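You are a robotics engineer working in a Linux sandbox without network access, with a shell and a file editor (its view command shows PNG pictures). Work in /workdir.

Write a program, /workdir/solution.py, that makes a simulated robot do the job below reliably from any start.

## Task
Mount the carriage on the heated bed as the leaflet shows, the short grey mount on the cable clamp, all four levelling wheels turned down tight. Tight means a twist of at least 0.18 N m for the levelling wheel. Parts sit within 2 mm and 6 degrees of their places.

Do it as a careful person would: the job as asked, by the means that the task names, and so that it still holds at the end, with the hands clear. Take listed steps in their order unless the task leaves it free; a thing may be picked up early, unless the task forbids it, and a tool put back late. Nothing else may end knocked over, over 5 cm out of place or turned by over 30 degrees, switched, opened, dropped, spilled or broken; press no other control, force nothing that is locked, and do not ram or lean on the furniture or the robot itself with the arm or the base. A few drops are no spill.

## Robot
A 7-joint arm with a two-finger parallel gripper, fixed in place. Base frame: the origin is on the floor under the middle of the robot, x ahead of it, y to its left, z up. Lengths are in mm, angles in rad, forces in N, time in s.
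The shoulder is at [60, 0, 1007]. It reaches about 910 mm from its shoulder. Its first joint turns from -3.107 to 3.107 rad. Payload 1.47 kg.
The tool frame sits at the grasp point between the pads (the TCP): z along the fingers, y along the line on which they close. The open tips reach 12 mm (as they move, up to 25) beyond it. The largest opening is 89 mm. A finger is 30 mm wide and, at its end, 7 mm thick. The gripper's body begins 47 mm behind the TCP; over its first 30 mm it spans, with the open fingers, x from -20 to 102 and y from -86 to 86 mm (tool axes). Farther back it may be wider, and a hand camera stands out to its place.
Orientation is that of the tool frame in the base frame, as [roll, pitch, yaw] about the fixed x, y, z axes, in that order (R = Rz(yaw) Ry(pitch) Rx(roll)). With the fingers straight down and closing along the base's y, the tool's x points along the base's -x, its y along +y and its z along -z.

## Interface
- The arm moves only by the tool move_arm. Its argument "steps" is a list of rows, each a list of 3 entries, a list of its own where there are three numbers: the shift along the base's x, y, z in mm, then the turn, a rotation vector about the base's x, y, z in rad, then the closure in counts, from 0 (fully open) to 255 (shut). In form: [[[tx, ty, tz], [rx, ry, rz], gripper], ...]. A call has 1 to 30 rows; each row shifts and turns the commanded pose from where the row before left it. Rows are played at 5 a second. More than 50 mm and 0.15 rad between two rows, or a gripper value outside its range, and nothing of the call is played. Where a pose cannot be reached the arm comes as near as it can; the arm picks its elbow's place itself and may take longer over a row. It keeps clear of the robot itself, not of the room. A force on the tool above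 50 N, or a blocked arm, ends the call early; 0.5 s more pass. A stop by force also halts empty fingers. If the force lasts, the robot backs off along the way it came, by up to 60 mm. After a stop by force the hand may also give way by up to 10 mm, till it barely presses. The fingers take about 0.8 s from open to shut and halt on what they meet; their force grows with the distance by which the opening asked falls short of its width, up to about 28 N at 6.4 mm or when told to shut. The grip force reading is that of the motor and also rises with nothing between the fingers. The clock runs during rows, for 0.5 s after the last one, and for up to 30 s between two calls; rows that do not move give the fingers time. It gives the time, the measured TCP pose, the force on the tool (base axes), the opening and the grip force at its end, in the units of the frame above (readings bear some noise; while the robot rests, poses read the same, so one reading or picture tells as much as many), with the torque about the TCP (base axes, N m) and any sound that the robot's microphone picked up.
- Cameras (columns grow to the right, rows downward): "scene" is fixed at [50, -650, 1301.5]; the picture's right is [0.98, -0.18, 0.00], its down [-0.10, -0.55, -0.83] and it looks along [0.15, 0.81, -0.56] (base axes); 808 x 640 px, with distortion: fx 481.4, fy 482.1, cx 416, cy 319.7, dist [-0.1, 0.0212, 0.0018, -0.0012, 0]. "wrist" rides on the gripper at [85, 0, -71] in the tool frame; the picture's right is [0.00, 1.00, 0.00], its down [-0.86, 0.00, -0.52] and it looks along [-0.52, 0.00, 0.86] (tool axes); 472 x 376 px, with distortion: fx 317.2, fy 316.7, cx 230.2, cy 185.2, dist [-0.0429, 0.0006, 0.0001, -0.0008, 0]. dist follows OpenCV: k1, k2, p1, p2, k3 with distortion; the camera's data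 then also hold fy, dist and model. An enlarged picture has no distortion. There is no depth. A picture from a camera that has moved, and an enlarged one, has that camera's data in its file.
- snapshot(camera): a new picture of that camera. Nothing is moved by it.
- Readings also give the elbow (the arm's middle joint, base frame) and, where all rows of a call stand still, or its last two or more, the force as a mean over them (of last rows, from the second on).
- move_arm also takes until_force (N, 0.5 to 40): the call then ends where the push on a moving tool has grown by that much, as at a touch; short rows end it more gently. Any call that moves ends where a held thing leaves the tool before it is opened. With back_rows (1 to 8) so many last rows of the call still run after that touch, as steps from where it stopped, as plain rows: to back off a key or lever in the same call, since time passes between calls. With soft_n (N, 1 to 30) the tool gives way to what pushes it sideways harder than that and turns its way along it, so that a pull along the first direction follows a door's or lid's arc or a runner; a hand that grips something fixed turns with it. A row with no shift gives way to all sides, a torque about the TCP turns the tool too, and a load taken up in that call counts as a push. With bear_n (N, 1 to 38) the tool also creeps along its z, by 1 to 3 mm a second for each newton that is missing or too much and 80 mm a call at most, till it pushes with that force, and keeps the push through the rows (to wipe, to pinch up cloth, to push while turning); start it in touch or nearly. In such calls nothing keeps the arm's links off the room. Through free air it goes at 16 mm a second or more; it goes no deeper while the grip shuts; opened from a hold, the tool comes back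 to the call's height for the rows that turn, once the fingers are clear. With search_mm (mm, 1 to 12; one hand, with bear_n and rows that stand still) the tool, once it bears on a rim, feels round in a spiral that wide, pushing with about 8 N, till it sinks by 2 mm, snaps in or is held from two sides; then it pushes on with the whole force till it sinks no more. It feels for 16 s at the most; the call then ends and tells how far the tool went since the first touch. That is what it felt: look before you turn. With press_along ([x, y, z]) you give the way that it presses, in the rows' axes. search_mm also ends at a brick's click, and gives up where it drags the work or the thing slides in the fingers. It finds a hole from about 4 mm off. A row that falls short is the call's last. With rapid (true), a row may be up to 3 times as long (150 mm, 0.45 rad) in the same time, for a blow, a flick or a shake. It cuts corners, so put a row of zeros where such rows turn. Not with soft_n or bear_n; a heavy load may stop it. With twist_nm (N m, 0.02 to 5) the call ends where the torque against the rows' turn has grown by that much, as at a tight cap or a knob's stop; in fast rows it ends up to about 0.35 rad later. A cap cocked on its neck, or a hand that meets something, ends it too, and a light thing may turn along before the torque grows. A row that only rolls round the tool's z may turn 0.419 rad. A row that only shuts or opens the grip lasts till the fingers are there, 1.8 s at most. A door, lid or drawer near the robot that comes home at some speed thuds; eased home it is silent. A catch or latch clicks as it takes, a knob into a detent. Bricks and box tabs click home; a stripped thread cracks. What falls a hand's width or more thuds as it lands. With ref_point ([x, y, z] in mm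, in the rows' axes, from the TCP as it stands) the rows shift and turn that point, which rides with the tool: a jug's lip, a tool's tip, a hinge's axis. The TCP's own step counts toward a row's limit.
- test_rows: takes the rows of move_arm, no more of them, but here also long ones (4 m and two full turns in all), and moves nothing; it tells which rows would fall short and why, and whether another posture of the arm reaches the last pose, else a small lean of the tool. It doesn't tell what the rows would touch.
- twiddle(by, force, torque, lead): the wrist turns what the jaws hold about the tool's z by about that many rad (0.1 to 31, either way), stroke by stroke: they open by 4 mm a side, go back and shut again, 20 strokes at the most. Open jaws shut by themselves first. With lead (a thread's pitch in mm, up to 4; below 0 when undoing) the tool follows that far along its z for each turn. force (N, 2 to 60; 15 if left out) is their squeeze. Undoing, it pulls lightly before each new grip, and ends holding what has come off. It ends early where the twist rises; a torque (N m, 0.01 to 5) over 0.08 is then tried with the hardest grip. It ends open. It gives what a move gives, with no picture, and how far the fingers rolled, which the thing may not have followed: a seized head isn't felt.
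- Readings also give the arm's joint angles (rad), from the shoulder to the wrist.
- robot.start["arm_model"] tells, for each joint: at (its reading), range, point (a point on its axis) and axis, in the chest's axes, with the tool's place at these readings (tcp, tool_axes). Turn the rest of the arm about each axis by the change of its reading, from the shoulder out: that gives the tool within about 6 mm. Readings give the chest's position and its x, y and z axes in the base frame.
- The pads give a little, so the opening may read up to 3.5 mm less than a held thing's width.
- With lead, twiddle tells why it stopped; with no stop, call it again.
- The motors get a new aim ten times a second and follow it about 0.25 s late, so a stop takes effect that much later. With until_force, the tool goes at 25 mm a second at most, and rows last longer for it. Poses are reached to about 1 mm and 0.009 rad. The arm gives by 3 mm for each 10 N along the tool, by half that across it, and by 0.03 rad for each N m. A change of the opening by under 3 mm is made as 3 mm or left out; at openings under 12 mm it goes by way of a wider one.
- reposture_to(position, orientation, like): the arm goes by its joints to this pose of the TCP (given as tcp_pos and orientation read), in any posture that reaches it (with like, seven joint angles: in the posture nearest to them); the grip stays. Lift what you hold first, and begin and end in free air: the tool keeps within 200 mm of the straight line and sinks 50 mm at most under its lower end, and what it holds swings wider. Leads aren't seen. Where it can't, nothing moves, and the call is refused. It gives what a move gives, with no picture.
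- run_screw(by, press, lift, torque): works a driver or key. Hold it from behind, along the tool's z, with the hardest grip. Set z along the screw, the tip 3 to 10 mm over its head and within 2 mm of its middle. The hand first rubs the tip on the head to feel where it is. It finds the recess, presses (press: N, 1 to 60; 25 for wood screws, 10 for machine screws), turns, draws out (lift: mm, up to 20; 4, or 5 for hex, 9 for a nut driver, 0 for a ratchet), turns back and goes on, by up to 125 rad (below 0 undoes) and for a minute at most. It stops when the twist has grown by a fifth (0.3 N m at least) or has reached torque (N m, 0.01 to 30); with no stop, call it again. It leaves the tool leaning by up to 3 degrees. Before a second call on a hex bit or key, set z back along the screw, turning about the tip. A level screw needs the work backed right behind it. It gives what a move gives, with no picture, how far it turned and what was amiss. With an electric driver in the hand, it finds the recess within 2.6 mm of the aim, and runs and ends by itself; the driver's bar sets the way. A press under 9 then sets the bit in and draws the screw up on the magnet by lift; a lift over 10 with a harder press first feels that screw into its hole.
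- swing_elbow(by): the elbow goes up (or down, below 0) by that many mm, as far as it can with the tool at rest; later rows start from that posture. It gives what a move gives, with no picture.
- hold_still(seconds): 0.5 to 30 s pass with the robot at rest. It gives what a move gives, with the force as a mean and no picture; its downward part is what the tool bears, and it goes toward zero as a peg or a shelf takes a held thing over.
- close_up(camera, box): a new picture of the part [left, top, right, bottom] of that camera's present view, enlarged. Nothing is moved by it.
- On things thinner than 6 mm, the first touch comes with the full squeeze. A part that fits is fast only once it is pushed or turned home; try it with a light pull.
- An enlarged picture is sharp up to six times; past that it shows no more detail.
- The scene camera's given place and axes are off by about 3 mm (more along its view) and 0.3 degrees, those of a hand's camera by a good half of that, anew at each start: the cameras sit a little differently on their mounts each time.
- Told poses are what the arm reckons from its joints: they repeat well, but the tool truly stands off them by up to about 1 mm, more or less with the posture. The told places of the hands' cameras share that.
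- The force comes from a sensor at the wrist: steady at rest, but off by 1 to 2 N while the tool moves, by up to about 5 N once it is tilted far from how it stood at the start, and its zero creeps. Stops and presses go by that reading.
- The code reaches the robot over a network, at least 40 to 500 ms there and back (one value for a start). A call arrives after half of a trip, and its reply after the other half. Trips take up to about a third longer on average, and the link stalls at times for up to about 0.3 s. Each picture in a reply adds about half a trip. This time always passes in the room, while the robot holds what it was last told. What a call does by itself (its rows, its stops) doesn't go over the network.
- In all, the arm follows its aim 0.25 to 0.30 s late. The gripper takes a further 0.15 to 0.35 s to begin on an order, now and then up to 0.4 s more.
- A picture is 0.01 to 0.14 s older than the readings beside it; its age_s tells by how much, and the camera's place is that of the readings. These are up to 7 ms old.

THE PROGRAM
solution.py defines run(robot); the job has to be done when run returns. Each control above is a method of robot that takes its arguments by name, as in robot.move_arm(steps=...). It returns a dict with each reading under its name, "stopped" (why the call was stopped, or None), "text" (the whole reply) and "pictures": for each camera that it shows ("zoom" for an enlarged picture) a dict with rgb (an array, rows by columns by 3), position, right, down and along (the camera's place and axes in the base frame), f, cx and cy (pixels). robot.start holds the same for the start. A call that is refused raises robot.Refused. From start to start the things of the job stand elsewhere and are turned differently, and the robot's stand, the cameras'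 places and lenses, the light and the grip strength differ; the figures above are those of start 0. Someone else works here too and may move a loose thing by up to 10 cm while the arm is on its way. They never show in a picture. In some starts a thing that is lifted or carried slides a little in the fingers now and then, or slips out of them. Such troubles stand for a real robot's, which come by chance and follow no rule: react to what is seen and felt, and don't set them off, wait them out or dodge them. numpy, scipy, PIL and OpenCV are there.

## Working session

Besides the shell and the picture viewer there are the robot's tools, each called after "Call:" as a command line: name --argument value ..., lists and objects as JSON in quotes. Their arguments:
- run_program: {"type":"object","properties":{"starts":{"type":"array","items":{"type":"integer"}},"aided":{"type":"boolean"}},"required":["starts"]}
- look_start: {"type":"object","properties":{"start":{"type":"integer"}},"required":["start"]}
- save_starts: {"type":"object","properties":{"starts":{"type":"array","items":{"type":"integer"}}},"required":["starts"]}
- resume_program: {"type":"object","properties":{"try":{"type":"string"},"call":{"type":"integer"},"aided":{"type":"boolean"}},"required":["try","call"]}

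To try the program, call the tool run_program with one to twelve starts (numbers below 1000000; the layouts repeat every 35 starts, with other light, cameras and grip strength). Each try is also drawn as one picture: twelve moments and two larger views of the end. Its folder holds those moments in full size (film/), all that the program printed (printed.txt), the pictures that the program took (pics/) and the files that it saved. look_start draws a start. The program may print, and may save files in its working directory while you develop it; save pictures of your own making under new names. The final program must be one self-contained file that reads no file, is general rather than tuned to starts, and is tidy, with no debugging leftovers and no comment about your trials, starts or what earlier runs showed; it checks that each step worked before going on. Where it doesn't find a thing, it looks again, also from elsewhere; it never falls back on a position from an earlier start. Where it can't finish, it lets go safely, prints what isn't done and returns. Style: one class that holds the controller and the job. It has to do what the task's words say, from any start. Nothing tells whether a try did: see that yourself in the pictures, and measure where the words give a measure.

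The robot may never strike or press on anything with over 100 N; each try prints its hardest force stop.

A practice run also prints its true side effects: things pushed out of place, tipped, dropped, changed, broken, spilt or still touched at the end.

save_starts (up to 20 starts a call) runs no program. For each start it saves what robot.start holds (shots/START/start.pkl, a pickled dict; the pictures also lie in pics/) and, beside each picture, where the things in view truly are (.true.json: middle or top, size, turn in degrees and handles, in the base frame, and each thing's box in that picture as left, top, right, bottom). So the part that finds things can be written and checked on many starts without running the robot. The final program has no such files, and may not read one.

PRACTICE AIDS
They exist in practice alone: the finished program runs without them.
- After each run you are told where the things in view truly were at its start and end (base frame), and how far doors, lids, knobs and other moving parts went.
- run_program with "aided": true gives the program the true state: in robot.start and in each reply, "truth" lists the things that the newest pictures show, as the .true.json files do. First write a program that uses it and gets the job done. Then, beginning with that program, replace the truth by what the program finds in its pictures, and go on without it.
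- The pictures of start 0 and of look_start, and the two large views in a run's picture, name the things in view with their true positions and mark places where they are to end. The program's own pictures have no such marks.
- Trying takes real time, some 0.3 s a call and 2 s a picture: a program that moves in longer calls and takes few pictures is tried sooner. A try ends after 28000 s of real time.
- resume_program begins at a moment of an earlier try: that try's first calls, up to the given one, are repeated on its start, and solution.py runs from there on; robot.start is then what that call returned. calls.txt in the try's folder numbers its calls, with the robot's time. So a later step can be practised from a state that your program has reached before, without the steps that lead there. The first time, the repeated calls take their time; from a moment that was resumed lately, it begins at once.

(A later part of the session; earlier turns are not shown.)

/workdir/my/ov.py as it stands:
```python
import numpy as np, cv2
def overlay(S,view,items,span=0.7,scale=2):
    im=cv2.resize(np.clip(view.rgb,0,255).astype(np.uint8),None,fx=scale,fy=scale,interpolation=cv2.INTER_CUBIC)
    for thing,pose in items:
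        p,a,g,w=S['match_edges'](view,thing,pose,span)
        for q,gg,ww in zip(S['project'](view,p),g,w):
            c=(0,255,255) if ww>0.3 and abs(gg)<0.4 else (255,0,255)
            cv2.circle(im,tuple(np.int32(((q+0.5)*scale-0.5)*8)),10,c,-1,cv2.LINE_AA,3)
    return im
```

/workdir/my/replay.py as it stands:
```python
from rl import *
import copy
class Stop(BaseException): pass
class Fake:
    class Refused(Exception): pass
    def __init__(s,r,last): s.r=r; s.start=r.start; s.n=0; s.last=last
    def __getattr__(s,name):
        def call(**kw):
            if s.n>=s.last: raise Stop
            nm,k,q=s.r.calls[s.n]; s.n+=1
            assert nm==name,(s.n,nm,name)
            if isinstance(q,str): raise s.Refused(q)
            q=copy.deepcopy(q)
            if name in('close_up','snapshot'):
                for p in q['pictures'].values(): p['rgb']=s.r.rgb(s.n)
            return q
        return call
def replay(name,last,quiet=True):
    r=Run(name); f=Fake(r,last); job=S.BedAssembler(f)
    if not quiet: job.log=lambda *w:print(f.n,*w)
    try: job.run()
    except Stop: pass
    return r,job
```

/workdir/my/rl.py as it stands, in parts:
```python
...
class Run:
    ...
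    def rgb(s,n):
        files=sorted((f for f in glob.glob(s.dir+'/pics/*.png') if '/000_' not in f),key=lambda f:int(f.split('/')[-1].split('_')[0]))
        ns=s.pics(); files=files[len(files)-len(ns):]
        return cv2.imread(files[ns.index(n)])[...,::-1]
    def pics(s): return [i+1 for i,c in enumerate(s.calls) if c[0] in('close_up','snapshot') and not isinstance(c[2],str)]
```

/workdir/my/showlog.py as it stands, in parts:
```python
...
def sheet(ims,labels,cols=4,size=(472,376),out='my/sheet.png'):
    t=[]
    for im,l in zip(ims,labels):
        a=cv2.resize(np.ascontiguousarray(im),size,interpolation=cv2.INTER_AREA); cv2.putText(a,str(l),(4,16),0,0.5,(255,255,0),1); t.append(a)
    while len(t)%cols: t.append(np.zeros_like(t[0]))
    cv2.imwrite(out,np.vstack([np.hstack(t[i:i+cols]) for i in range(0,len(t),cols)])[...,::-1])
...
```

Call:
run_program --starts '[8,11,5,13,20,1]'

```text
start 8: the program ran to its end; ended at 1163 s after 638 calls; force stops 0; side effects: none; picture: runs/015_start8/film.png
truly, at the start (base frame, mm): cable clamp middle [537.0, 123.0, 746.0], turned -125.0 degrees; short bed mount middle [505.0, 698.0, 747.0], turned -172.0 degrees; tall bed mount middle [427.0, 552.0, 749.0], turned 167.0 degrees; tall bed mount middle [428.0, 220.0, 749.0], turned -155.0 degrees; tall bed mount middle [567.0, 530.0, 749.0], turned -92.0 degrees; bed carriage middle [662.0, 308.0, 751.0], turned 99.0 degrees; levelling wheel middle [316.0, 349.0, 746.0], turned -141.0 degrees; levelling wheel middle [510.0, 196.0, 746.0], turned 82.0 degrees; levelling wheel middle [320.0, 497.0, 746.0], turned -131.0 degrees; levelling wheel middle [342.0, 653.0, 746.0], turned 22.0 degrees; heated bed middle [481.0, 410.0, 766.0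], turned -45.0 degrees
truly, at the end (base frame, mm): cable clamp middle [487.0, 483.0, 760.0], turned -47.0 degrees; short bed mount middle [474.0, 497.0, 764.0], turned -99.0 degrees; tall bed mount middle [567.0, 396.0, 763.0], turned 146.0 degrees; tall bed mount middle [488.0, 324.0, 763.0], turned -151.0 degrees; tall bed mount middle [394.0, 423.0, 763.0], turned -40.0 degrees; bed carriage middle [480.0, 411.0, 783.0], turned 133.0 degrees; levelling wheel middle [487.0, 324.0, 781.0], turned -4.0 degrees; levelling wheel middle [395.0, 423.0, 781.0], turned -30.0 degrees; levelling wheel middle [474.0, 497.0, 781.0], turned -78.0 degrees; levelling wheel middle [567.0, 397.0, 781.0], turned -163.0 degrees; heated bed middle [481.0, 410.0, 766.0], turned -47.0 degrees; leaflet middle [763.0, 577.0, 873.0], turned -36.0 degrees
-0.54  0.74  4.26] 0.0 0.9 [ 0.7   0.43 -0.07  1.96  0.04  0.75 -2.46]
 916.0 #520 wheel [-0.4 -0.   3.5] 0.0 0.89 [ 0.73  0.43 -0.09  1.96  0.06  0.75 -2.47]
 928.6 #525 wheel [-0.3   0.68  3.01] 0.0 0.9 [ 0.71  0.43 -0.07  1.96  0.04  0.75 -2.46]
 940.8 #530 wheel [-0.16 -0.9   2.41] 0.0 0.88 [ 0.7   0.44 -0.06  1.95  0.04  0.76 -2.46]
 957.8 #537 wheel [-0.74  0.5   1.71] 0.0 0.9 [ 0.72  0.43 -0.08  1.96  0.05  0.75 -2.47]
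 974.1 #545 wheel [-1.1   0.09  0.87] 0.0 0.9 [ 0.71  0.43 -0.07  1.96  0.04  0.74 -2.46]
   # 549 move_arm ['stopped in row 10: the torque grew by the amount asked; the commanded pose is now the measured one']
 997.4 #559 TIGHT [0.08 0.07 0.08 0.13 0.11 0.16 0.23 0.18 0.26 0.26]
1000.6 #562 track [ 0.96  0.25 -0.  ] -47.16 0.99
1000.6 #563 height levelling wheel [ 0.61 -0.55  1.14] [-0.   -0.    0.13] 0.87 1.0
1012.6 #570 measure levelling wheel [343.12 652.39 740.49] lean 0.0 q 0.88 share 1.0 score 0.78 [(1.25, 0.0), (1.2, 0.0), (1.2, 0.0), (0.84, 3.14)]
1019.4 #573 again [-0.19  0.49  0.17] 0.86 headroom 118.52 j7 1.94 spare 13.67 lean 0.0 38.0 room 8.57
1024.9 #576 gripped 38.0 21.9 [0.2, -0.2, 0.2]
1024.9 #577 in hand [ 0.39 -0.17 26.94] 0.89
1033.5 #580 grasp 38.0 moved 0.02 0.89
1033.5 #581 track [-0.69 -0.63 -0.  ] -47.12 0.99
1033.5 #581 screw [ 0.29 -0.04  0.  ] 0.81
1037.0 #583 settled [-0.07 -0.42 11.06]
1039.0 #584 lowered [ 0.12 -0.01  5.26] [-0.2, 0.0, 0.8] True
1049.5 #587 thread 2.42 depth 3.44 [-0.9, 0.5, 2.9] [0.04, 0.01, 0.04]
1055.6 #590 wheel [-0.31  0.14  4.57] 0.0 0.88 [ 0.18  0.9   0.71  1.37 -0.61  1.09 -2.16]
1071.0 #596 wheel [-0.1   0.03  3.94] 0.0 0.86 [ 0.17  0.91  0.72  1.38 -0.62  1.1  -2.15]
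1083.0 #601 wheel [ 0.25 -0.18  3.27] 0.0 0.88 [ 0.17  0.91  0.73  1.38 -0.63  1.09 -2.15]
1095.5 #606 wheel [-0.14  0.22  2.81] 0.0 0.87 [ 0.16  0.91  0.74  1.38 -0.64  1.09 -2.14]
1109.3 #611 wheel [ 0.04 -0.11  2.04] 0.0 0.85 [ 0.18  0.9   0.71  1.38 -0.62  1.09 -2.15]
1122.1 #616 wheel [-0.1   0.22  1.74] 0.0 0.89 [ 0.18  0.91  0.72  1.38 -0.63  1.09 -2.15]
1134.5 #621 wheel [-0.16 -0.13  0.73] 0.0 0.87 [ 0.17  0.91  0.72  1.38 -0.63  1.08 -2.15]
   # 623 move_arm ['stopped in row 12: the torque grew by the amount asked; the commanded pose is now the measured one']
1152.7 #631 TIGHT [0.22 0.2  0.27 0.23 0.19 0.03 0.21 0.29]
1156.0 #634 track [ 0.95 -0.16  0.  ] -47.15 0.98
1156.0 #635 height levelling wheel [ 0.63 -0.15  1.06] [-0.   -0.    0.18] 0.85 1.0
The carriage is mounted and all four wheels are tight.

start 11: the program ran to its end; ended at 829 s after 515 calls; force stops 0; side effects: none; picture: runs/015_start11/film.png
truly, at the start (base frame, mm): cable clamp middle [713.0, 83.0, 746.0], turned -26.0 degrees; short bed mount middle [554.0, 515.0, 747.0], turned 1.0 degrees; tall bed mount middle [359.0, 345.0, 749.0], turned -67.0 degrees; tall bed mount middle [474.0, 296.0, 749.0], turned 4.0 degrees; tall bed mount middle [745.0, 360.0, 749.0], turned -5.0 degrees; bed carriage middle [839.0, 197.0, 751.0], turned 73.0 degrees; levelling wheel middle [543.0, 98.0, 746.0], turned -18.0 degrees; levelling wheel middle [488.0, 149.0, 746.0], turned -3.0 degrees; levelling wheel middle [429.0, 338.0, 746.0], turned 41.0 degrees; levelling wheel middle [516.0, 425.0, 746.0], turned -87.0 degrees; heated bed middle [622.0, 269.0, 766.0], turned -45.0 degrees
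truly, at the end (base frame, mm): cable clamp middle [628.0, 341.0, 760.0], turned -48.0 degrees; short bed mount middle [616.0, 355.0, 764.0], turned 10.0 degrees; tall bed mount middle [708.0, 255.0, 763.0], turned -94.0 degrees; tall bed mount middle [537.0, 282.0, 763.0], turned 2.0 degrees; bed carriage middle [622.0, 269.0, 783.0], turned 133.0 degrees; levelling wheel middle [616.0, 355.0, 781.0], turned 58.0 degrees; levelling wheel middle [629.0, 182.0, 781.0], turned -161.0 degrees; levelling wheel middle [708.0, 256.0, 781.0], turned -114.0 degrees; levelling wheel middle [536.0, 282.0, 781.0], turned 95.0 degrees; heated bed middle [622.0, 269.0, 766.0], turned -47.0 degrees; leaflet middle [877.0, 496.0, 873.0], turned -42.0 degrees
37]
 609.7 #398 wheel [-0.79  0.37  4.17] 0.0 0.89 [ 0.13  0.62  0.21  1.66 -0.17  0.88 -2.36]
 622.7 #405 wheel [-0.36  0.94  3.21] 0.0 0.9 [ 0.14  0.62  0.2   1.66 -0.15  0.87 -2.37]
 637.0 #412 wheel [-0.38 -0.28  2.86] 0.0 0.9 [ 0.12  0.62  0.23  1.67 -0.17  0.87 -2.36]
 648.4 #417 wheel [-0.24 -0.05  2.41] 0.0 0.91 [ 0.13  0.62  0.22  1.67 -0.16  0.87 -2.37]
 660.0 #422 wheel [-0.37 -0.15  1.66] 0.0 0.88 [ 0.13  0.62  0.21  1.66 -0.17  0.88 -2.36]
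 671.4 #427 wheel [0.05 0.03 0.94] 0.0 0.89 [ 0.11  0.62  0.24  1.67 -0.18  0.87 -2.36]
   # 429 move_arm ['stopped in row 10: the torque grew by the amount asked; the commanded pose is now the measured one']
 690.4 #440 TIGHT [0.1  0.06 0.08 0.12 0.08 0.21 0.15 0.26 0.2  0.19 0.32]
 693.2 #443 track [ 0.73 -0.28  0.  ] -46.81 0.98
 693.2 #444 height levelling wheel [ 0.64 -1.1   1.61] [ 0.   -0.    0.21] 0.84 1.0
 698.0 #448 measure levelling wheel [428.96 337.44 740.49] lean 0.0 q 0.83 share 1.0 score 0.78 [(1.19, 0.0), (0.97, 0.05), (0.87, 0.48), (0.82, 2.81)]
 703.3 #451 again [ 0.52 -0.11  0.13] 0.79 headroom 287.39 j7 2.28 spare 224.59 lean 0.0 38.0 room 20.0
 707.4 #454 gripped 37.6 28.0 [-0.7, -0.3, 0.0]
 707.4 #455 in hand [ 0.61 -0.24 27.5 ] 0.87
 716.0 #458 grasp 37.6 moved 0.04 0.87
 716.0 #459 track [-0.42 -0.62 -0.  ] -46.89 0.99
 716.0 #459 screw [0.2 0.  0. ] 0.84
 718.2 #461 settled [ 0.1   0.36 11.21]
 720.1 #462 lowered [-0.14  0.22  4.81] [-0.8, -0.3, 0.4] True
 729.9 #465 thread 2.44 depth 3.69 [2.8, 1.7, 1.8] [0.16, -0.04, 0.05]
 736.1 #468 wheel [-0.32  0.34  4.89] 0.0 0.87 [ 0.25  1.02  0.24  0.97 -0.23  1.18 -2.37]
 748.5 #474 wheel [-0.15 -0.11  4.16] 0.0 0.87 [ 0.26  1.01  0.23  0.98 -0.21  1.17 -2.38]
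 760.4 #479 wheel [0.   0.12 3.48] 0.0 0.88 [ 0.26  1.01  0.22  0.99 -0.2   1.16 -2.39]
 771.6 #484 wheel [-0.09 -0.15  2.91] 0.0 0.88 [ 0.26  1.01  0.22  0.99 -0.2   1.16 -2.39]
 783.7 #489 wheel [ 0.25 -0.07  2.34] 0.0 0.86 [ 0.24  1.01  0.26  1.   -0.24  1.16 -2.36]
 797.6 #496 wheel [0.05 0.18 1.44] 0.0 0.87 [ 0.23  1.02  0.28  0.99 -0.26  1.16 -2.36]
 810.4 #502 wheel [-0.1  -0.08  0.9 ] 0.0 0.88 [ 0.24  1.01  0.26  1.   -0.24  1.16 -2.37]
   # 505 move_arm ['stopped in row 13: the torque grew by the amount asked; the commanded pose is now the measured one']
 820.7 #508 TIGHT [0.15 0.29 0.31]
 823.3 #511 track [ 0.97 -0.18  0.  ] -46.96 0.96
 823.3 #512 height levelling wheel [ 0.76 -0.11  0.96] [ 0.   -0.    0.08] 0.82 1.0
The carriage is mounted and all four wheels are tight.

start 5: the program ran to its end; ended at 896 s after 555 calls; force stops 0; side effects: none; picture: runs/015_start5/film.png
truly, at the start (base frame, mm): cable clamp middle [503.0, 202.0, 746.0], turned 70.0 degrees; short bed mount middle [411.0, 488.0, 747.0], turned -84.0 degrees; tall bed mount middle [543.0, 540.0, 749.0], turned -22.0 degrees; tall bed mount middle [647.0, 525.0, 749.0], turned 148.0 degrees; tall bed mount middle [413.0, 560.0, 749.0], turned -12.0 degrees; bed carriage middle [647.0, 158.0, 751.0], turned -22.0 degrees; levelling wheel middle [490.0, 487.0, 746.0], turned 18.0 degrees; levelling wheel middle [610.0, 577.0, 746.0], turned -44.0 degrees; levelling wheel middle [330.0, 415.0, 746.0], turned 163.0 degrees; levelling wheel middle [416.0, 395.0, 746.0], turned 73.0 degrees; stepper driver middle [182.0, 729.0, 757.0], turned -45.0 degrees; memory stick middle [220.0, 764.0, 763.0], turned -45.0 degrees; stepper driver middle [158.0, 753.0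, 757.0], turned -45.0 degrees; heated bed middle [587.0, 375.0, 766.0], turned -45.0 degrees; relay middle [194.0, 791.0, 760.0], turned -45.0 degrees; stepper driver middle [134.0, 777.0, 757.0], turned -45.0 degrees
truly, at the end (base frame, mm): cable clamp middle [593.0, 448.0, 760.0], turned -47.0 degrees; short bed mount middle [581.0, 461.0, 764.0], turned -97.0 degrees; tall bed mount middle [673.0, 361.0, 763.0], turned -173.0 degrees; bed carriage middle [588.0, 375.0, 783.0], turned 133.0 degrees; levelling wheel middle [501.0, 388.0, 781.0], turned 1.0 degrees; levelling wheel middle [673.0, 362.0, 781.0], turned 28.0 degrees; levelling wheel middle [594.0, 288.0, 781.0], turned -61.0 degrees; levelling wheel middle [580.0, 461.0, 781.0], turned 141.0 degrees; heated bed middle [587.0, 375.0, 766.0], turned -47.0 degrees; leaflet middle [784.0, 625.0, 873.0], turned -46.0 degrees
1 -0.27  0.91 -2.28]
 710.2 #446 wheel [-0.89 -0.29  1.01] 0.0 0.9 [ 0.23  0.67  0.33  1.61 -0.26  0.9  -2.28]
   # 449 move_arm ['stopped in row 11: the torque grew by the amount asked; the commanded pose is now the measured one']
 727.3 #458 TIGHT [0.07 0.08 0.11 0.13 0.08 0.17 0.17 0.3  0.28]
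 730.1 #461 track [-0.13 -0.53 -0.  ] -46.94 0.99
 730.1 #462 height levelling wheel [ 0.48 -0.56  1.21] [-0.    0.    0.07] 0.88 1.0
 737.4 #466 measure levelling wheel [610.25 576.71 740.82] lean 0.0 q 0.83 share 1.0 score 0.7 [(1.19, 0.0), (1.05, 0.18), (1.05, 0.19), (0.9, 2.93)]
 743.1 #469 again [-0.2  -0.09  0.12] 0.64 headroom 31.83 j7 -0.02 spare 11.87 lean 0.36 38.0 room 20.0
 747.5 #472 gripped 38.0 28.0 [0.0, 0.6, 0.3]
 747.5 #473 in hand [-7.57 -0.14 29.73] 0.84
 747.5 #473 free place [448.78 538.66 771.09] 21.73 30.0
 761.1 #481 measure levelling wheel [450.88 542.6  740.82] lean 0.0 q 0.9 share 1.0 score 0.79 [(1.27, 0.0), (1.24, 0.01), (1.08, 0.02), (0.87, 2.86)]
 766.1 #484 again [-0.19  0.13  0.13] 0.83 headroom 123.66 j7 0.0 spare 55.78 lean 0.0 38.0 room 20.0
 771.1 #488 gripped 38.0 27.5 [0.1, 0.3, 0.4]
 771.1 #489 in hand [ 0.49 -0.15 26.34] 0.89
 775.7 #491 grasp 38.0 moved 0.06 0.88
 775.7 #492 track [-0.43 -0.23 -0.  ] -46.96 0.99
 775.7 #492 screw [0.09 0.15 0.  ] 0.82
 781.4 #496 settled [ 0.35  0.22 10.87]
 783.4 #497 lowered [-0.13  0.04  4.87] [0.5, 1.2, 0.8] True
 793.2 #500 thread 2.49 depth 3.63 [0.5, 0.7, 3.0] [-0.08, 0.03, 0.04]
 798.6 #503 wheel [-0.3   0.18  4.64] 0.0 0.87 [ 0.38  1.14  0.39  0.77 -0.37  1.28 -2.29]
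 811.5 #508 wheel [-0.2  -0.07  4.03] 0.0 0.88 [ 0.37  1.14  0.41  0.78 -0.39  1.27 -2.28]
 822.4 #513 wheel [ 0.28 -0.02  3.53] 0.0 0.89 [ 0.36  1.14  0.42  0.78 -0.4   1.28 -2.28]
 834.5 #518 wheel [-0.21  0.18  2.93] 0.0 0.87 [ 0.36  1.14  0.43  0.79 -0.4   1.27 -2.27]
 845.9 #523 wheel [ 0.22 -0.39  2.27] 0.0 0.86 [ 0.37  1.13  0.4   0.8  -0.38  1.26 -2.38]
 858.0 #529 wheel [-0.08  0.22  1.6 ] 0.0 0.87 [ 0.36  1.14  0.43  0.79 -0.4   1.27 -2.37]
 870.0 #535 wheel [-0.04 -0.17  1.13] 0.0 0.86 [ 0.36  1.15  0.43  0.77 -0.41  1.28 -2.38]
   # 537 move_arm ['stopped in row 12: the torque grew by the amount asked; the commanded pose is now the measured one']
 888.0 #548 TIGHT [0.08 0.03 0.12 0.13 0.22 0.24 0.29 0.17 0.14 0.19 0.36]
 890.8 #551 track [ 0.36 -0.58 -0.  ] -47.21 0.98
 890.8 #552 height levelling wheel [ 0.71 -0.3   1.73] [ 0.   -0.    0.05] 0.85 1.0
The carriage is mounted and all four wheels are tight.

start 13: the program ran to its end; ended at 915 s after 513 calls; force stops 0; side effects: none; picture: runs/015_start13/film.png
truly, at the start (base frame, mm): cable clamp middle [349.0, 217.0, 746.0], turned -102.0 degrees; short bed mount middle [691.0, 162.0, 747.0], turned 11.0 degrees; tall bed mount middle [391.0, 294.0, 749.0], turned -26.0 degrees; tall bed mount middle [351.0, 331.0, 749.0], turned 32.0 degrees; tall bed mount middle [397.0, 468.0, 749.0], turned -162.0 degrees; bed carriage middle [472.0, 8.0, 751.0], turned -19.0 degrees; levelling wheel middle [610.0, 369.0, 746.0], turned -119.0 degrees; levelling wheel middle [562.0, 485.0, 746.0], turned 169.0 degrees; levelling wheel middle [707.0, 63.0, 746.0], turned -152.0 degrees; levelling wheel middle [682.0, 228.0, 746.0], turned 26.0 degrees; heated bed middle [530.0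, 200.0, 766.0], turned -90.0 degrees
truly, at the end (base frame, mm): cable clamp middle [586.0, 247.0, 760.0], turned -92.0 degrees; short bed mount middle [587.0, 266.0, 764.0], turned -19.0 degrees; tall bed mount middle [478.0, 271.0, 763.0], turned 14.0 degrees; tall bed mount middle [581.0, 130.0, 763.0], turned 154.0 degrees; bed carriage middle [530.0, 201.0, 783.0], turned -92.0 degrees; levelling wheel middle [581.0, 130.0, 781.0], turned 26.0 degrees; levelling wheel middle [473.0, 134.0, 781.0], turned -57.0 degrees; levelling wheel middle [479.0, 270.0, 781.0], turned 126.0 degrees; levelling wheel middle [587.0, 266.0, 781.0], turned -15.0 degrees; heated bed middle [530.0, 200.0, 766.0], turned -92.0 degrees; leaflet middle [859.0, 105.0, 873.0], turned -92.0 degrees
 725.0 #417 TIGHT [0.06 0.08 0.11 0.16 0.13 0.19 0.19 0.24 0.32 0.25 0.19 0.09 0.18 0.4 ]
 728.4 #420 track [-0.17 -0.17 -0.  ] -92.12 0.99
 728.4 #421 height levelling wheel [ 0.39 -0.33  0.98] [-0.   -0.    0.29] 0.88 1.0
 734.1 #425 measure levelling wheel [609.68 368.42 740.18] lean 0.0 q 0.88 share 1.0 score 0.78 [(1.25, 0.0), (1.2, 0.01), (0.9, 3.14), (0.88, 2.86)]
 742.6 #428 again [ 0.84 -0.3   0.14] 0.85 headroom 88.84 j7 0.41 spare 62.95 lean 0.0 38.0 room 8.12
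 747.8 #431 gripped 37.6 27.5 [0.1, 0.5, -0.1]
 747.8 #432 in hand [ 0.37  0.08 27.71] 0.91
   # 433 move_arm ['stopped in row 18: the held thing left the tool; the commanded pose is now the measured one']
Trying again: the levelling wheel slipped out of the fingers
 756.8 #437 track [ 0.3  -0.18  0.  ] -92.15 0.76
 756.8 #438 height levelling wheel [ 0.1  -0.24  0.25] [ 0. -0. -0.] 0.21 0.02
 767.2 #445 measure levelling wheel [585.72 176.37 776.58] lean 0.02 q 0.89 share 1.0 score 0.63 [(1.05, 0.02), (1.04, 3.13), (1.04, 0.02), (1.01, 3.12)]
 777.8 #448 again [ 2.38 -0.38 -0.08] 0.87 headroom 121.21 j7 0.23 spare 168.2 lean 0.0 38.0 room 10.4
 784.2 #452 gripped 37.2 27.2 [-0.1, 0.2, -0.1]
 784.2 #453 in hand [ 0.46  0.01 26.65] 0.83
 789.8 #455 grasp 37.2 moved 0.21 0.8
 789.8 #456 track [-0.7   0.33 -0.  ] -92.02 0.99
 789.8 #456 screw [0.28 0.05 0.  ] 0.91
 791.6 #457 settled [-0.21  0.21 11.04]
 793.2 #458 lowered [ 0.29 -0.32  9.64] [-0.2, 0.0, 0.3] True
 803.5 #461 thread 2.49 depth 2.66 [-3.2, -1.7, 2.3] [-0.13, -0.06, 0.04]
 809.6 #464 wheel [0.17 0.39 4.81] 0.0 0.86 [-0.07  0.45  0.34  1.95 -0.21  0.77 -2.27]
 823.9 #470 wheel [0.38 0.28 4.06] 0.0 0.86 [-0.07  0.45  0.34  1.96 -0.22  0.76 -2.27]
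 836.1 #475 wheel [0.21 0.4  3.52] 0.0 0.86 [-0.08  0.46  0.35  1.95 -0.22  0.77 -2.27]
 849.8 #481 wheel [0.28 0.08 2.7 ] 0.0 0.85 [-0.08  0.46  0.35  1.95 -0.23  0.76 -2.26]
 864.1 #486 wheel [-0.89 -0.55  2.02] 0.0 0.86 [-0.08  0.46  0.35  1.95 -0.23  0.77 -2.26]
 877.2 #492 wheel [ 0.06 -0.04  1.49] 0.01 0.86 [-0.09  0.46  0.36  1.96 -0.24  0.76 -2.35]
 890.5 #497 wheel [0.36 0.36 0.82] 0.01 0.85 [-0.08  0.47  0.35  1.95 -0.23  0.77 -2.26]
   # 502 move_arm ['stopped in row 13: the torque grew by the amount asked; the commanded pose is now the measured one']
 905.2 #506 TIGHT [0.15 0.23 0.26 0.33]
 908.4 #509 track [-0.72 -1.08 -0.  ] -92.15 0.97
 908.4 #510 height levelling wheel [ 0.82 -0.29  1.35] [ 0.   -0.    0.18] 0.85 1.0
The carriage is mounted and all four wheels are tight.

start 20: the program ran to its end; ended at 1009 s after 531 calls; force stops 0; side effects: none; picture: runs/015_start20/film.png
truly, at the start (base frame, mm): cable clamp middle [651.0, 41.0, 746.0], turned 94.0 degrees; short bed mount middle [372.0, 245.0, 747.0], turned -68.0 degrees; tall bed mount middle [384.0, 458.0, 749.0], turned -8.0 degrees; tall bed mount middle [398.0, 520.0, 749.0], turned -118.0 degrees; tall bed mount middle [314.0, 490.0, 749.0], turned -154.0 degrees; bed carriage middle [768.0, 264.0, 751.0], turned -23.0 degrees; levelling wheel middle [448.0, 193.0, 746.0], turned 65.0 degrees; levelling wheel middle [463.0, 540.0, 746.0], turned 125.0 degrees; levelling wheel middle [508.0, 674.0, 746.0], turned -51.0 degrees; levelling wheel middle [387.0, 369.0, 746.0], turned -65.0 degrees; stepper driver middle [146.0, 694.0, 757.0], turned -45.0 degrees; stepper driver middle [122.0, 718.0, 757.0], turned -45.0 degrees; memory stick middle [185.0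, 729.0, 763.0], turned -45.0 degrees; stepper driver middle [98.0, 742.0, 757.0], turned -45.0 degrees; relay middle [158.0, 755.0, 760.0], turned -45.0 degrees; stepper driver middle [74.0, 766.0, 757.0], turned -45.0 degrees
truly, at the end (base frame, mm): cable clamp middle [558.0, 412.0, 760.0], turned -48.0 degrees; short bed mount middle [545.0, 426.0, 764.0], turned -71.0 degrees; tall bed mount middle [637.0, 326.0, 763.0], turned -40.0 degrees; bed carriage middle [552.0, 340.0, 783.0], turned -47.0 degrees; levelling wheel middle [545.0, 426.0, 781.0], turned 82.0 degrees; levelling wheel middle [637.0, 326.0, 781.0], turned 71.0 degrees; levelling wheel middle [466.0, 353.0, 781.0], turned 47.0 degrees; levelling wheel middle [558.0, 253.0, 781.0], turned 72.0 degrees; heated bed middle [552.0, 339.0, 766.0], turned -47.0 degrees; leaflet middle [740.0, 635.0, 873.0], turned -46.0 degrees
2.22]
 792.5 #425 wheel [-0.33  0.16  1.64] 0.0 0.89 [ 0.07  0.55  0.45  1.85 -0.31  0.82 -2.22]
 806.4 #431 wheel [-0.07 -0.24  1.04] 0.01 0.91 [ 0.07  0.55  0.45  1.85 -0.31  0.82 -2.23]
   # 433 move_arm ['stopped in row 11: the torque grew by the amount asked; the commanded pose is now the measured one']
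 832.3 #446 not yet tight [0.07 0.09 0.07 0.06 0.09 0.08 0.21 0.11 0.17 0.19 0.32 0.25 0.24]
 838.4 #449 wheel [-0.29  0.35  0.46] 0.0 0.91 [ 0.04  0.56  0.48  1.85 -0.35  0.82 -2.28]
   # 451 move_arm ['stopped in row 3: the torque grew by the amount asked; the commanded pose is now the measured one']
 845.5 #453 TIGHT [0.07 0.09 0.07 0.06 0.09 0.08 0.21 0.11 0.17 0.19 0.32 0.25 0.24 0.16 0.29]
 848.8 #456 track [-0.83  0.19  0.  ] -46.77 0.96
 848.8 #457 height levelling wheel [-0.64 -0.17  1.55] [ 0.   -0.    0.18] 0.85 1.0
 854.9 #461 measure levelling wheel [463.13 540.24 740.68] lean 0.0 q 0.81 share 1.0 score 0.73 [(1.16, 0.0), (0.85, 0.45), (0.84, 0.46), (0.81, 2.85)]
 861.1 #464 again [-0.13  0.05  0.14] 0.82 headroom 126.76 j7 -2.13 spare 50.8 lean 0.0 38.0 room 20.0
 866.7 #467 gripped 37.5 27.7 [0.3, -0.5, 0.4]
 866.7 #468 in hand [-0.33 -0.23 27.17] 0.89
 870.3 #470 grasp 37.5 moved 0.04 0.9
 870.3 #471 track [ 0.35 -0.84  0.  ] -46.93 1.0
 870.3 #471 screw [0.22 0.03 0.  ] 0.9
 873.9 #473 settled [ 0.   -0.02 11.54]
 876.0 #474 lowered [-0.13  0.22  4.94] [0.0, -0.6, 0.7] True
 886.7 #477 thread 2.47 depth 3.86 [0.0, 2.1, 2.8] [0.12, 0.13, 0.04]
 893.6 #480 wheel [-0.3   0.38  4.42] 0.0 0.88 [ 0.19  0.91  0.5   1.25 -0.44  1.1  -2.21]
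 909.6 #487 wheel [-0.08 -0.02  3.93] 0.0 0.88 [ 0.19  0.9   0.5   1.26 -0.44  1.08 -2.21]
 924.3 #492 wheel [-0.04  0.28  3.3 ] 0.0 0.86 [ 0.2   0.91  0.5   1.25 -0.43  1.09 -2.22]
 937.1 #497 wheel [-0.02 -0.24  2.66] 0.0 0.9 [ 0.18  0.91  0.52  1.25 -0.46  1.1  -2.2 ]
 949.9 #502 wheel [-0.03 -0.05  1.95] 0.0 0.88 [ 0.18  0.91  0.52  1.26 -0.45  1.09 -2.21]
 963.7 #507 wheel [0.12 0.23 1.61] 0.0 0.88 [ 0.19  0.92  0.51  1.25 -0.45  1.09 -2.21]
 976.4 #512 wheel [-0.11  0.02  1.01] 0.0 0.9 [ 0.19  0.9   0.5   1.26 -0.45  1.08 -2.2 ]
   # 514 move_arm ['stopped in row 12: the torque grew by the amount asked; the commanded pose is now the measured one']
 998.2 #524 TIGHT [0.06 0.11 0.11 0.23 0.17 0.35 0.23 0.15 0.18 0.27]
1001.8 #527 track [ 0.54 -0.57 -0.  ] -46.99 0.96
1001.8 #528 height levelling wheel [ 0.42 -0.27  1.33] [-0.   -0.    0.17] 0.85 1.0
The carriage is mounted and all four wheels are tight.

start 1: the program ran to its end; ended at 1066 s after 620 calls; force stops 0; side effects: none; picture: runs/015_start1/film.png
truly, at the start (base frame, mm): cable clamp middle [447.0, 283.0, 746.0], turned -7.0 degrees; short bed mount middle [506.0, 309.0, 747.0], turned -79.0 degrees; tall bed mount middle [482.0, 238.0, 749.0], turned 104.0 degrees; tall bed mount middle [560.0, 586.0, 749.0], turned 52.0 degrees; tall bed mount middle [311.0, 388.0, 749.0], turned -14.0 degrees; bed carriage middle [741.0, 83.0, 751.0], turned -150.0 degrees; levelling wheel middle [570.0, 465.0, 746.0], turned -148.0 degrees; levelling wheel middle [582.0, 156.0, 746.0], turned 137.0 degrees; levelling wheel middle [491.0, 385.0, 746.0], turned 150.0 degrees; levelling wheel middle [624.0, 503.0, 746.0], turned -106.0 degrees
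truly, at the end (base frame, mm): cable clamp middle [662.0, 379.0, 760.0], turned -46.0 degrees; short bed mount middle [649.0, 391.0, 764.0], turned -122.0 degrees; tall bed mount middle [667.0, 219.0, 763.0], turned 95.0 degrees; tall bed mount middle [572.0, 316.0, 763.0], turned 23.0 degrees; tall bed mount middle [743.0, 295.0, 763.0], turned -46.0 degrees; bed carriage middle [657.0, 306.0, 783.0], turned 134.0 degrees; levelling wheel middle [648.0, 392.0, 781.0], turned -47.0 degrees; levelling wheel middle [744.0, 295.0, 781.0], turned -100.0 degrees; levelling wheel middle [667.0, 219.0, 781.0], turned -79.0 degrees; levelling wheel middle [571.0, 316.0, 781.0], turned -55.0 degrees; heated bed middle [658.0, 305.0, 766.0], turned -45.0 degrees; leaflet middle [809.0, 584.0, 873.0], turned -44.0 degrees
0.87, 0.46), (0.85, 0.16), (0.84, 2.85)]
 789.8 #497 again [ 0.   -0.46  0.12] 0.66 headroom 328.78 j7 1.94 spare 155.15 lean 0.24 38.0 room 15.05
 794.4 #500 gripped 37.6 27.4 [0.0, -0.5, 0.4]
 794.4 #501 in hand [-4.89  0.17 28.82] 0.87
 800.5 #503 grasp 37.6 moved 0.07 0.83
 800.5 #504 track [-0.53  0.47 -0.  ] -47.16 0.99
 800.5 #504 screw [0. 0. 0.] 0.0
 802.7 #505 settled [ 0.09 -0.16 12.49]
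 804.8 #506 lowered [ 0.37 -0.3   4.99] [1.2, 0.0, 0.3] True
 810.0 #508 thread 1.06 depth 3.01 [2.5, -0.6, 2.9] [-0.02, -0.03, 0.02]
 817.4 #511 wheel [0.66 0.09 5.73] 0.01 0.88 [ 0.2   1.16  0.36  0.77 -0.13  1.13 -1.07]
 831.0 #517 wheel [0.09 0.64 5.31] 0.01 0.89 [ 0.2   1.16  0.36  0.77 -0.13  1.13 -1.07]
 844.8 #523 wheel [0.31 0.64 5.21] 0.01 0.89 [ 0.19  1.16  0.36  0.78 -0.13  1.12 -1.07]
 859.3 #529 wheel [0.34 1.06 4.8 ] 0.01 0.89 [ 0.21  1.19  0.36  0.71 -0.13  1.16 -1.07]
 873.1 #535 wheel [-0.18  0.14  4.49] 0.01 0.88 [ 0.21  1.19  0.36  0.71 -0.13  1.15 -1.07]
 885.8 #540 wheel [0.03 0.99 4.08] 0.01 0.89 [ 0.21  1.19  0.36  0.71 -0.13  1.16 -1.07]
 900.5 #547 wheel [0.34 0.18 4.26] 0.01 0.89 [ 0.21  1.19  0.36  0.71 -0.13  1.15 -1.07]
 917.3 #554 wheel [-0.25  0.59  3.51] 0.01 0.89 [ 0.21  1.19  0.36  0.71 -0.13  1.16 -1.06]
 930.0 #559 wheel [-0.29  0.44  3.31] 0.01 0.89 [ 0.22  1.22  0.36  0.67 -0.13  1.18 -1.06]
 943.1 #564 wheel [ 0.17 -0.34  3.29] 0.01 0.89 [ 0.21  1.19  0.36  0.71 -0.13  1.15 -1.06]
 957.4 #571 wheel [0.17 0.15 3.02] 0.01 0.88 [ 0.21  1.2   0.37  0.71 -0.13  1.15 -1.07]
 973.1 #578 wheel [-0.53  0.28  2.75] 0.01 0.89 [ 0.21  1.2   0.36  0.7  -0.13  1.16 -1.07]
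 986.8 #584 wheel [0.26 0.23 2.56] 0.01 0.89 [ 0.21  1.2   0.37  0.7  -0.13  1.16 -1.07]
 999.5 #589 wheel [-0.24 -0.01  2.24] 0.01 0.88 [ 0.21  1.2   0.36  0.7  -0.13  1.16 -1.07]
1012.3 #594 wheel [ 0.04 -0.11  2.01] 0.01 0.88 [ 0.22  1.21  0.36  0.69 -0.13  1.17 -1.07]
1024.7 #599 wheel [0.11 0.1  1.63] 0.0 0.88 [ 0.22  1.21  0.35  0.68 -0.13  1.17 -1.07]
1037.3 #604 wheel [-0.47  0.57  1.2 ] 0.01 0.88 [ 0.22  1.2   0.36  0.71 -0.13  1.15 -1.06]
1049.8 #609 wheel [ 0.3  -0.72  0.95] 0.01 0.88 [ 0.22  1.21  0.35  0.68 -0.13  1.17 -1.07]
   # 611 move_arm ['stopped in row 8: the torque grew by the amount asked; the commanded pose is now the measured one']
1056.9 #613 TIGHT [0.33 0.42]
1059.8 #616 track [-0.43 -1.05  0.  ] -45.41 0.97
1059.8 #617 height levelling wheel [0.39 0.47 1.15] [-0.   -0.   -0.01] 0.89 0.99
The carriage is mounted and all four wheels are tight.
```

```bash
cd /workdir
grep -n "Trying\|searched\|SLID\|REFUSED\|out of reach\|Traceback" runs/015_*/printed.txt | cut -c1-230; cd my; cat > t1.py <<'E'
from rl import *
r=Run('015_start13')
ns=[n for n in r.pics() if 431<n<458]+[r.pics()[-1]]
print(ns)
sheet([r.rgb(n) for n in ns],ns,4,(472,376),'/workdir/my/sheet.png')
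E
python3 t1.py
```

```text
runs/015_start11/printed.txt:23:  93.9 #78 searched [-2.54 -0.35 -0.42] [-0.7, 1.0, 1.1] stopped in row 5: it sank and bears again, or is held from two sides; the commanded pose is now the measured one
runs/015_start11/printed.txt:41: 159.2 #122 searched [ 1.05  2.17 -0.14] [-0.6, -0.4, 1.1] stopped in row 5: it sank and bears again, or is held from two sides; the commanded pose is now the measured one
runs/015_start13/printed.txt:8:  62.5 #51 SLID [ 0.56 -0.13  4.43] [-0.    0.06  0.  ] 0.86
runs/015_start13/printed.txt:24: 125.1 #93 searched [-0.17  0.49 -1.43] [0.0, -0.1, 1.5] stopped in row 5: it sank and bears again, or is held from two sides; the commanded pose is now the measured one
runs/015_start13/printed.txt:37: 156.0 #115 searched [ 0.14  0.85 -0.22] [0.1, 0.0, 1.1] stopped in row 5: it sank and bears again, or is held from two sides; the commanded pose is now the measured one
runs/015_start13/printed.txt:122: 594.2 #354 SLID [ 0.07 -0.07 -0.12] [ 0.01 -0.   -0.45] 0.89
runs/015_start13/printed.txt:144:Trying again: the levelling wheel slipped out of the fingers
runs/015_start20/printed.txt:40: 182.4 #120 SLID [ 0.77  0.06 -2.15] [ 0.    0.01 -0.  ] 0.93
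runs/015_start20/printed.txt:57: 223.3 #144 searched [-0.03 -0.28 -0.4 ] [0.1, -0.5, 0.2] stopped in row 5: it sank and bears again, or is held from two sides; the commanded pose is now the measured one
runs/015_start20/printed.txt:80:Trying again: the levelling wheel slipped out of the fingers
runs/015_start20/printed.txt:136: 697.7 #387 SLID [ 0.08 -0.12 -0.05] [ 0.01  0.   -0.08] 0.93
runs/015_start5/printed.txt:26:Trying again: the tall mount is no longer where it was
runs/015_start5/printed.txt:44: 176.2 #130 searched [-0.29  3.    0.09] [-3.3, -4.7, 5.7] None
runs/015_start5/printed.txt:57: 210.0 #152 searched [ 0.21 -3.05 -0.1 ] [0.5, 1.0, 1.1] stopped in row 5: it sank and bears again, or is held from two sides; the commanded pose is now the measured one
runs/015_start5/printed.txt:75: 269.1 #190 searched [-0.14  0.13 -0.17] [-0.2, 0.4, 0.9] stopped in row 5: it sank and bears again, or is held from two sides; the commanded pose is now the measured one
runs/015_start5/printed.txt:83:Trying again: the carriage slipped out of the fingers
runs/015_start5/printed.txt:93: 326.1 #234 searched [ 0.37  0.27 -0.41] [0.3, 0.6, -1.2] stopped in row 5: it sank and bears again, or is held from two sides; the commanded pose is now the measured one
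runs/015_start5/printed.txt:101: 352.3 #253 SLID [ 0.27 -0.04 -0.23] [-0.    0.01 -0.22] 0.89
runs/015_start5/printed.txt:147: 618.1 #402 SLID [ 0.34  0.05 -0.32] [-0.    0.01 -0.05] 0.89
runs/015_start8/printed.txt:13:Trying again: the cable clamp is not down on its seat
runs/015_start8/printed.txt:18:Trying again: the fingers met something on their way to the cable clamp
runs/015_start8/printed.txt:95: 395.9 #249 searched [-2.27 -0.02 -0.63] [0.0, -1.9, 5.5] None
[432, 437, 438, 444, 445, 448, 453, 455, 456, 510]
```

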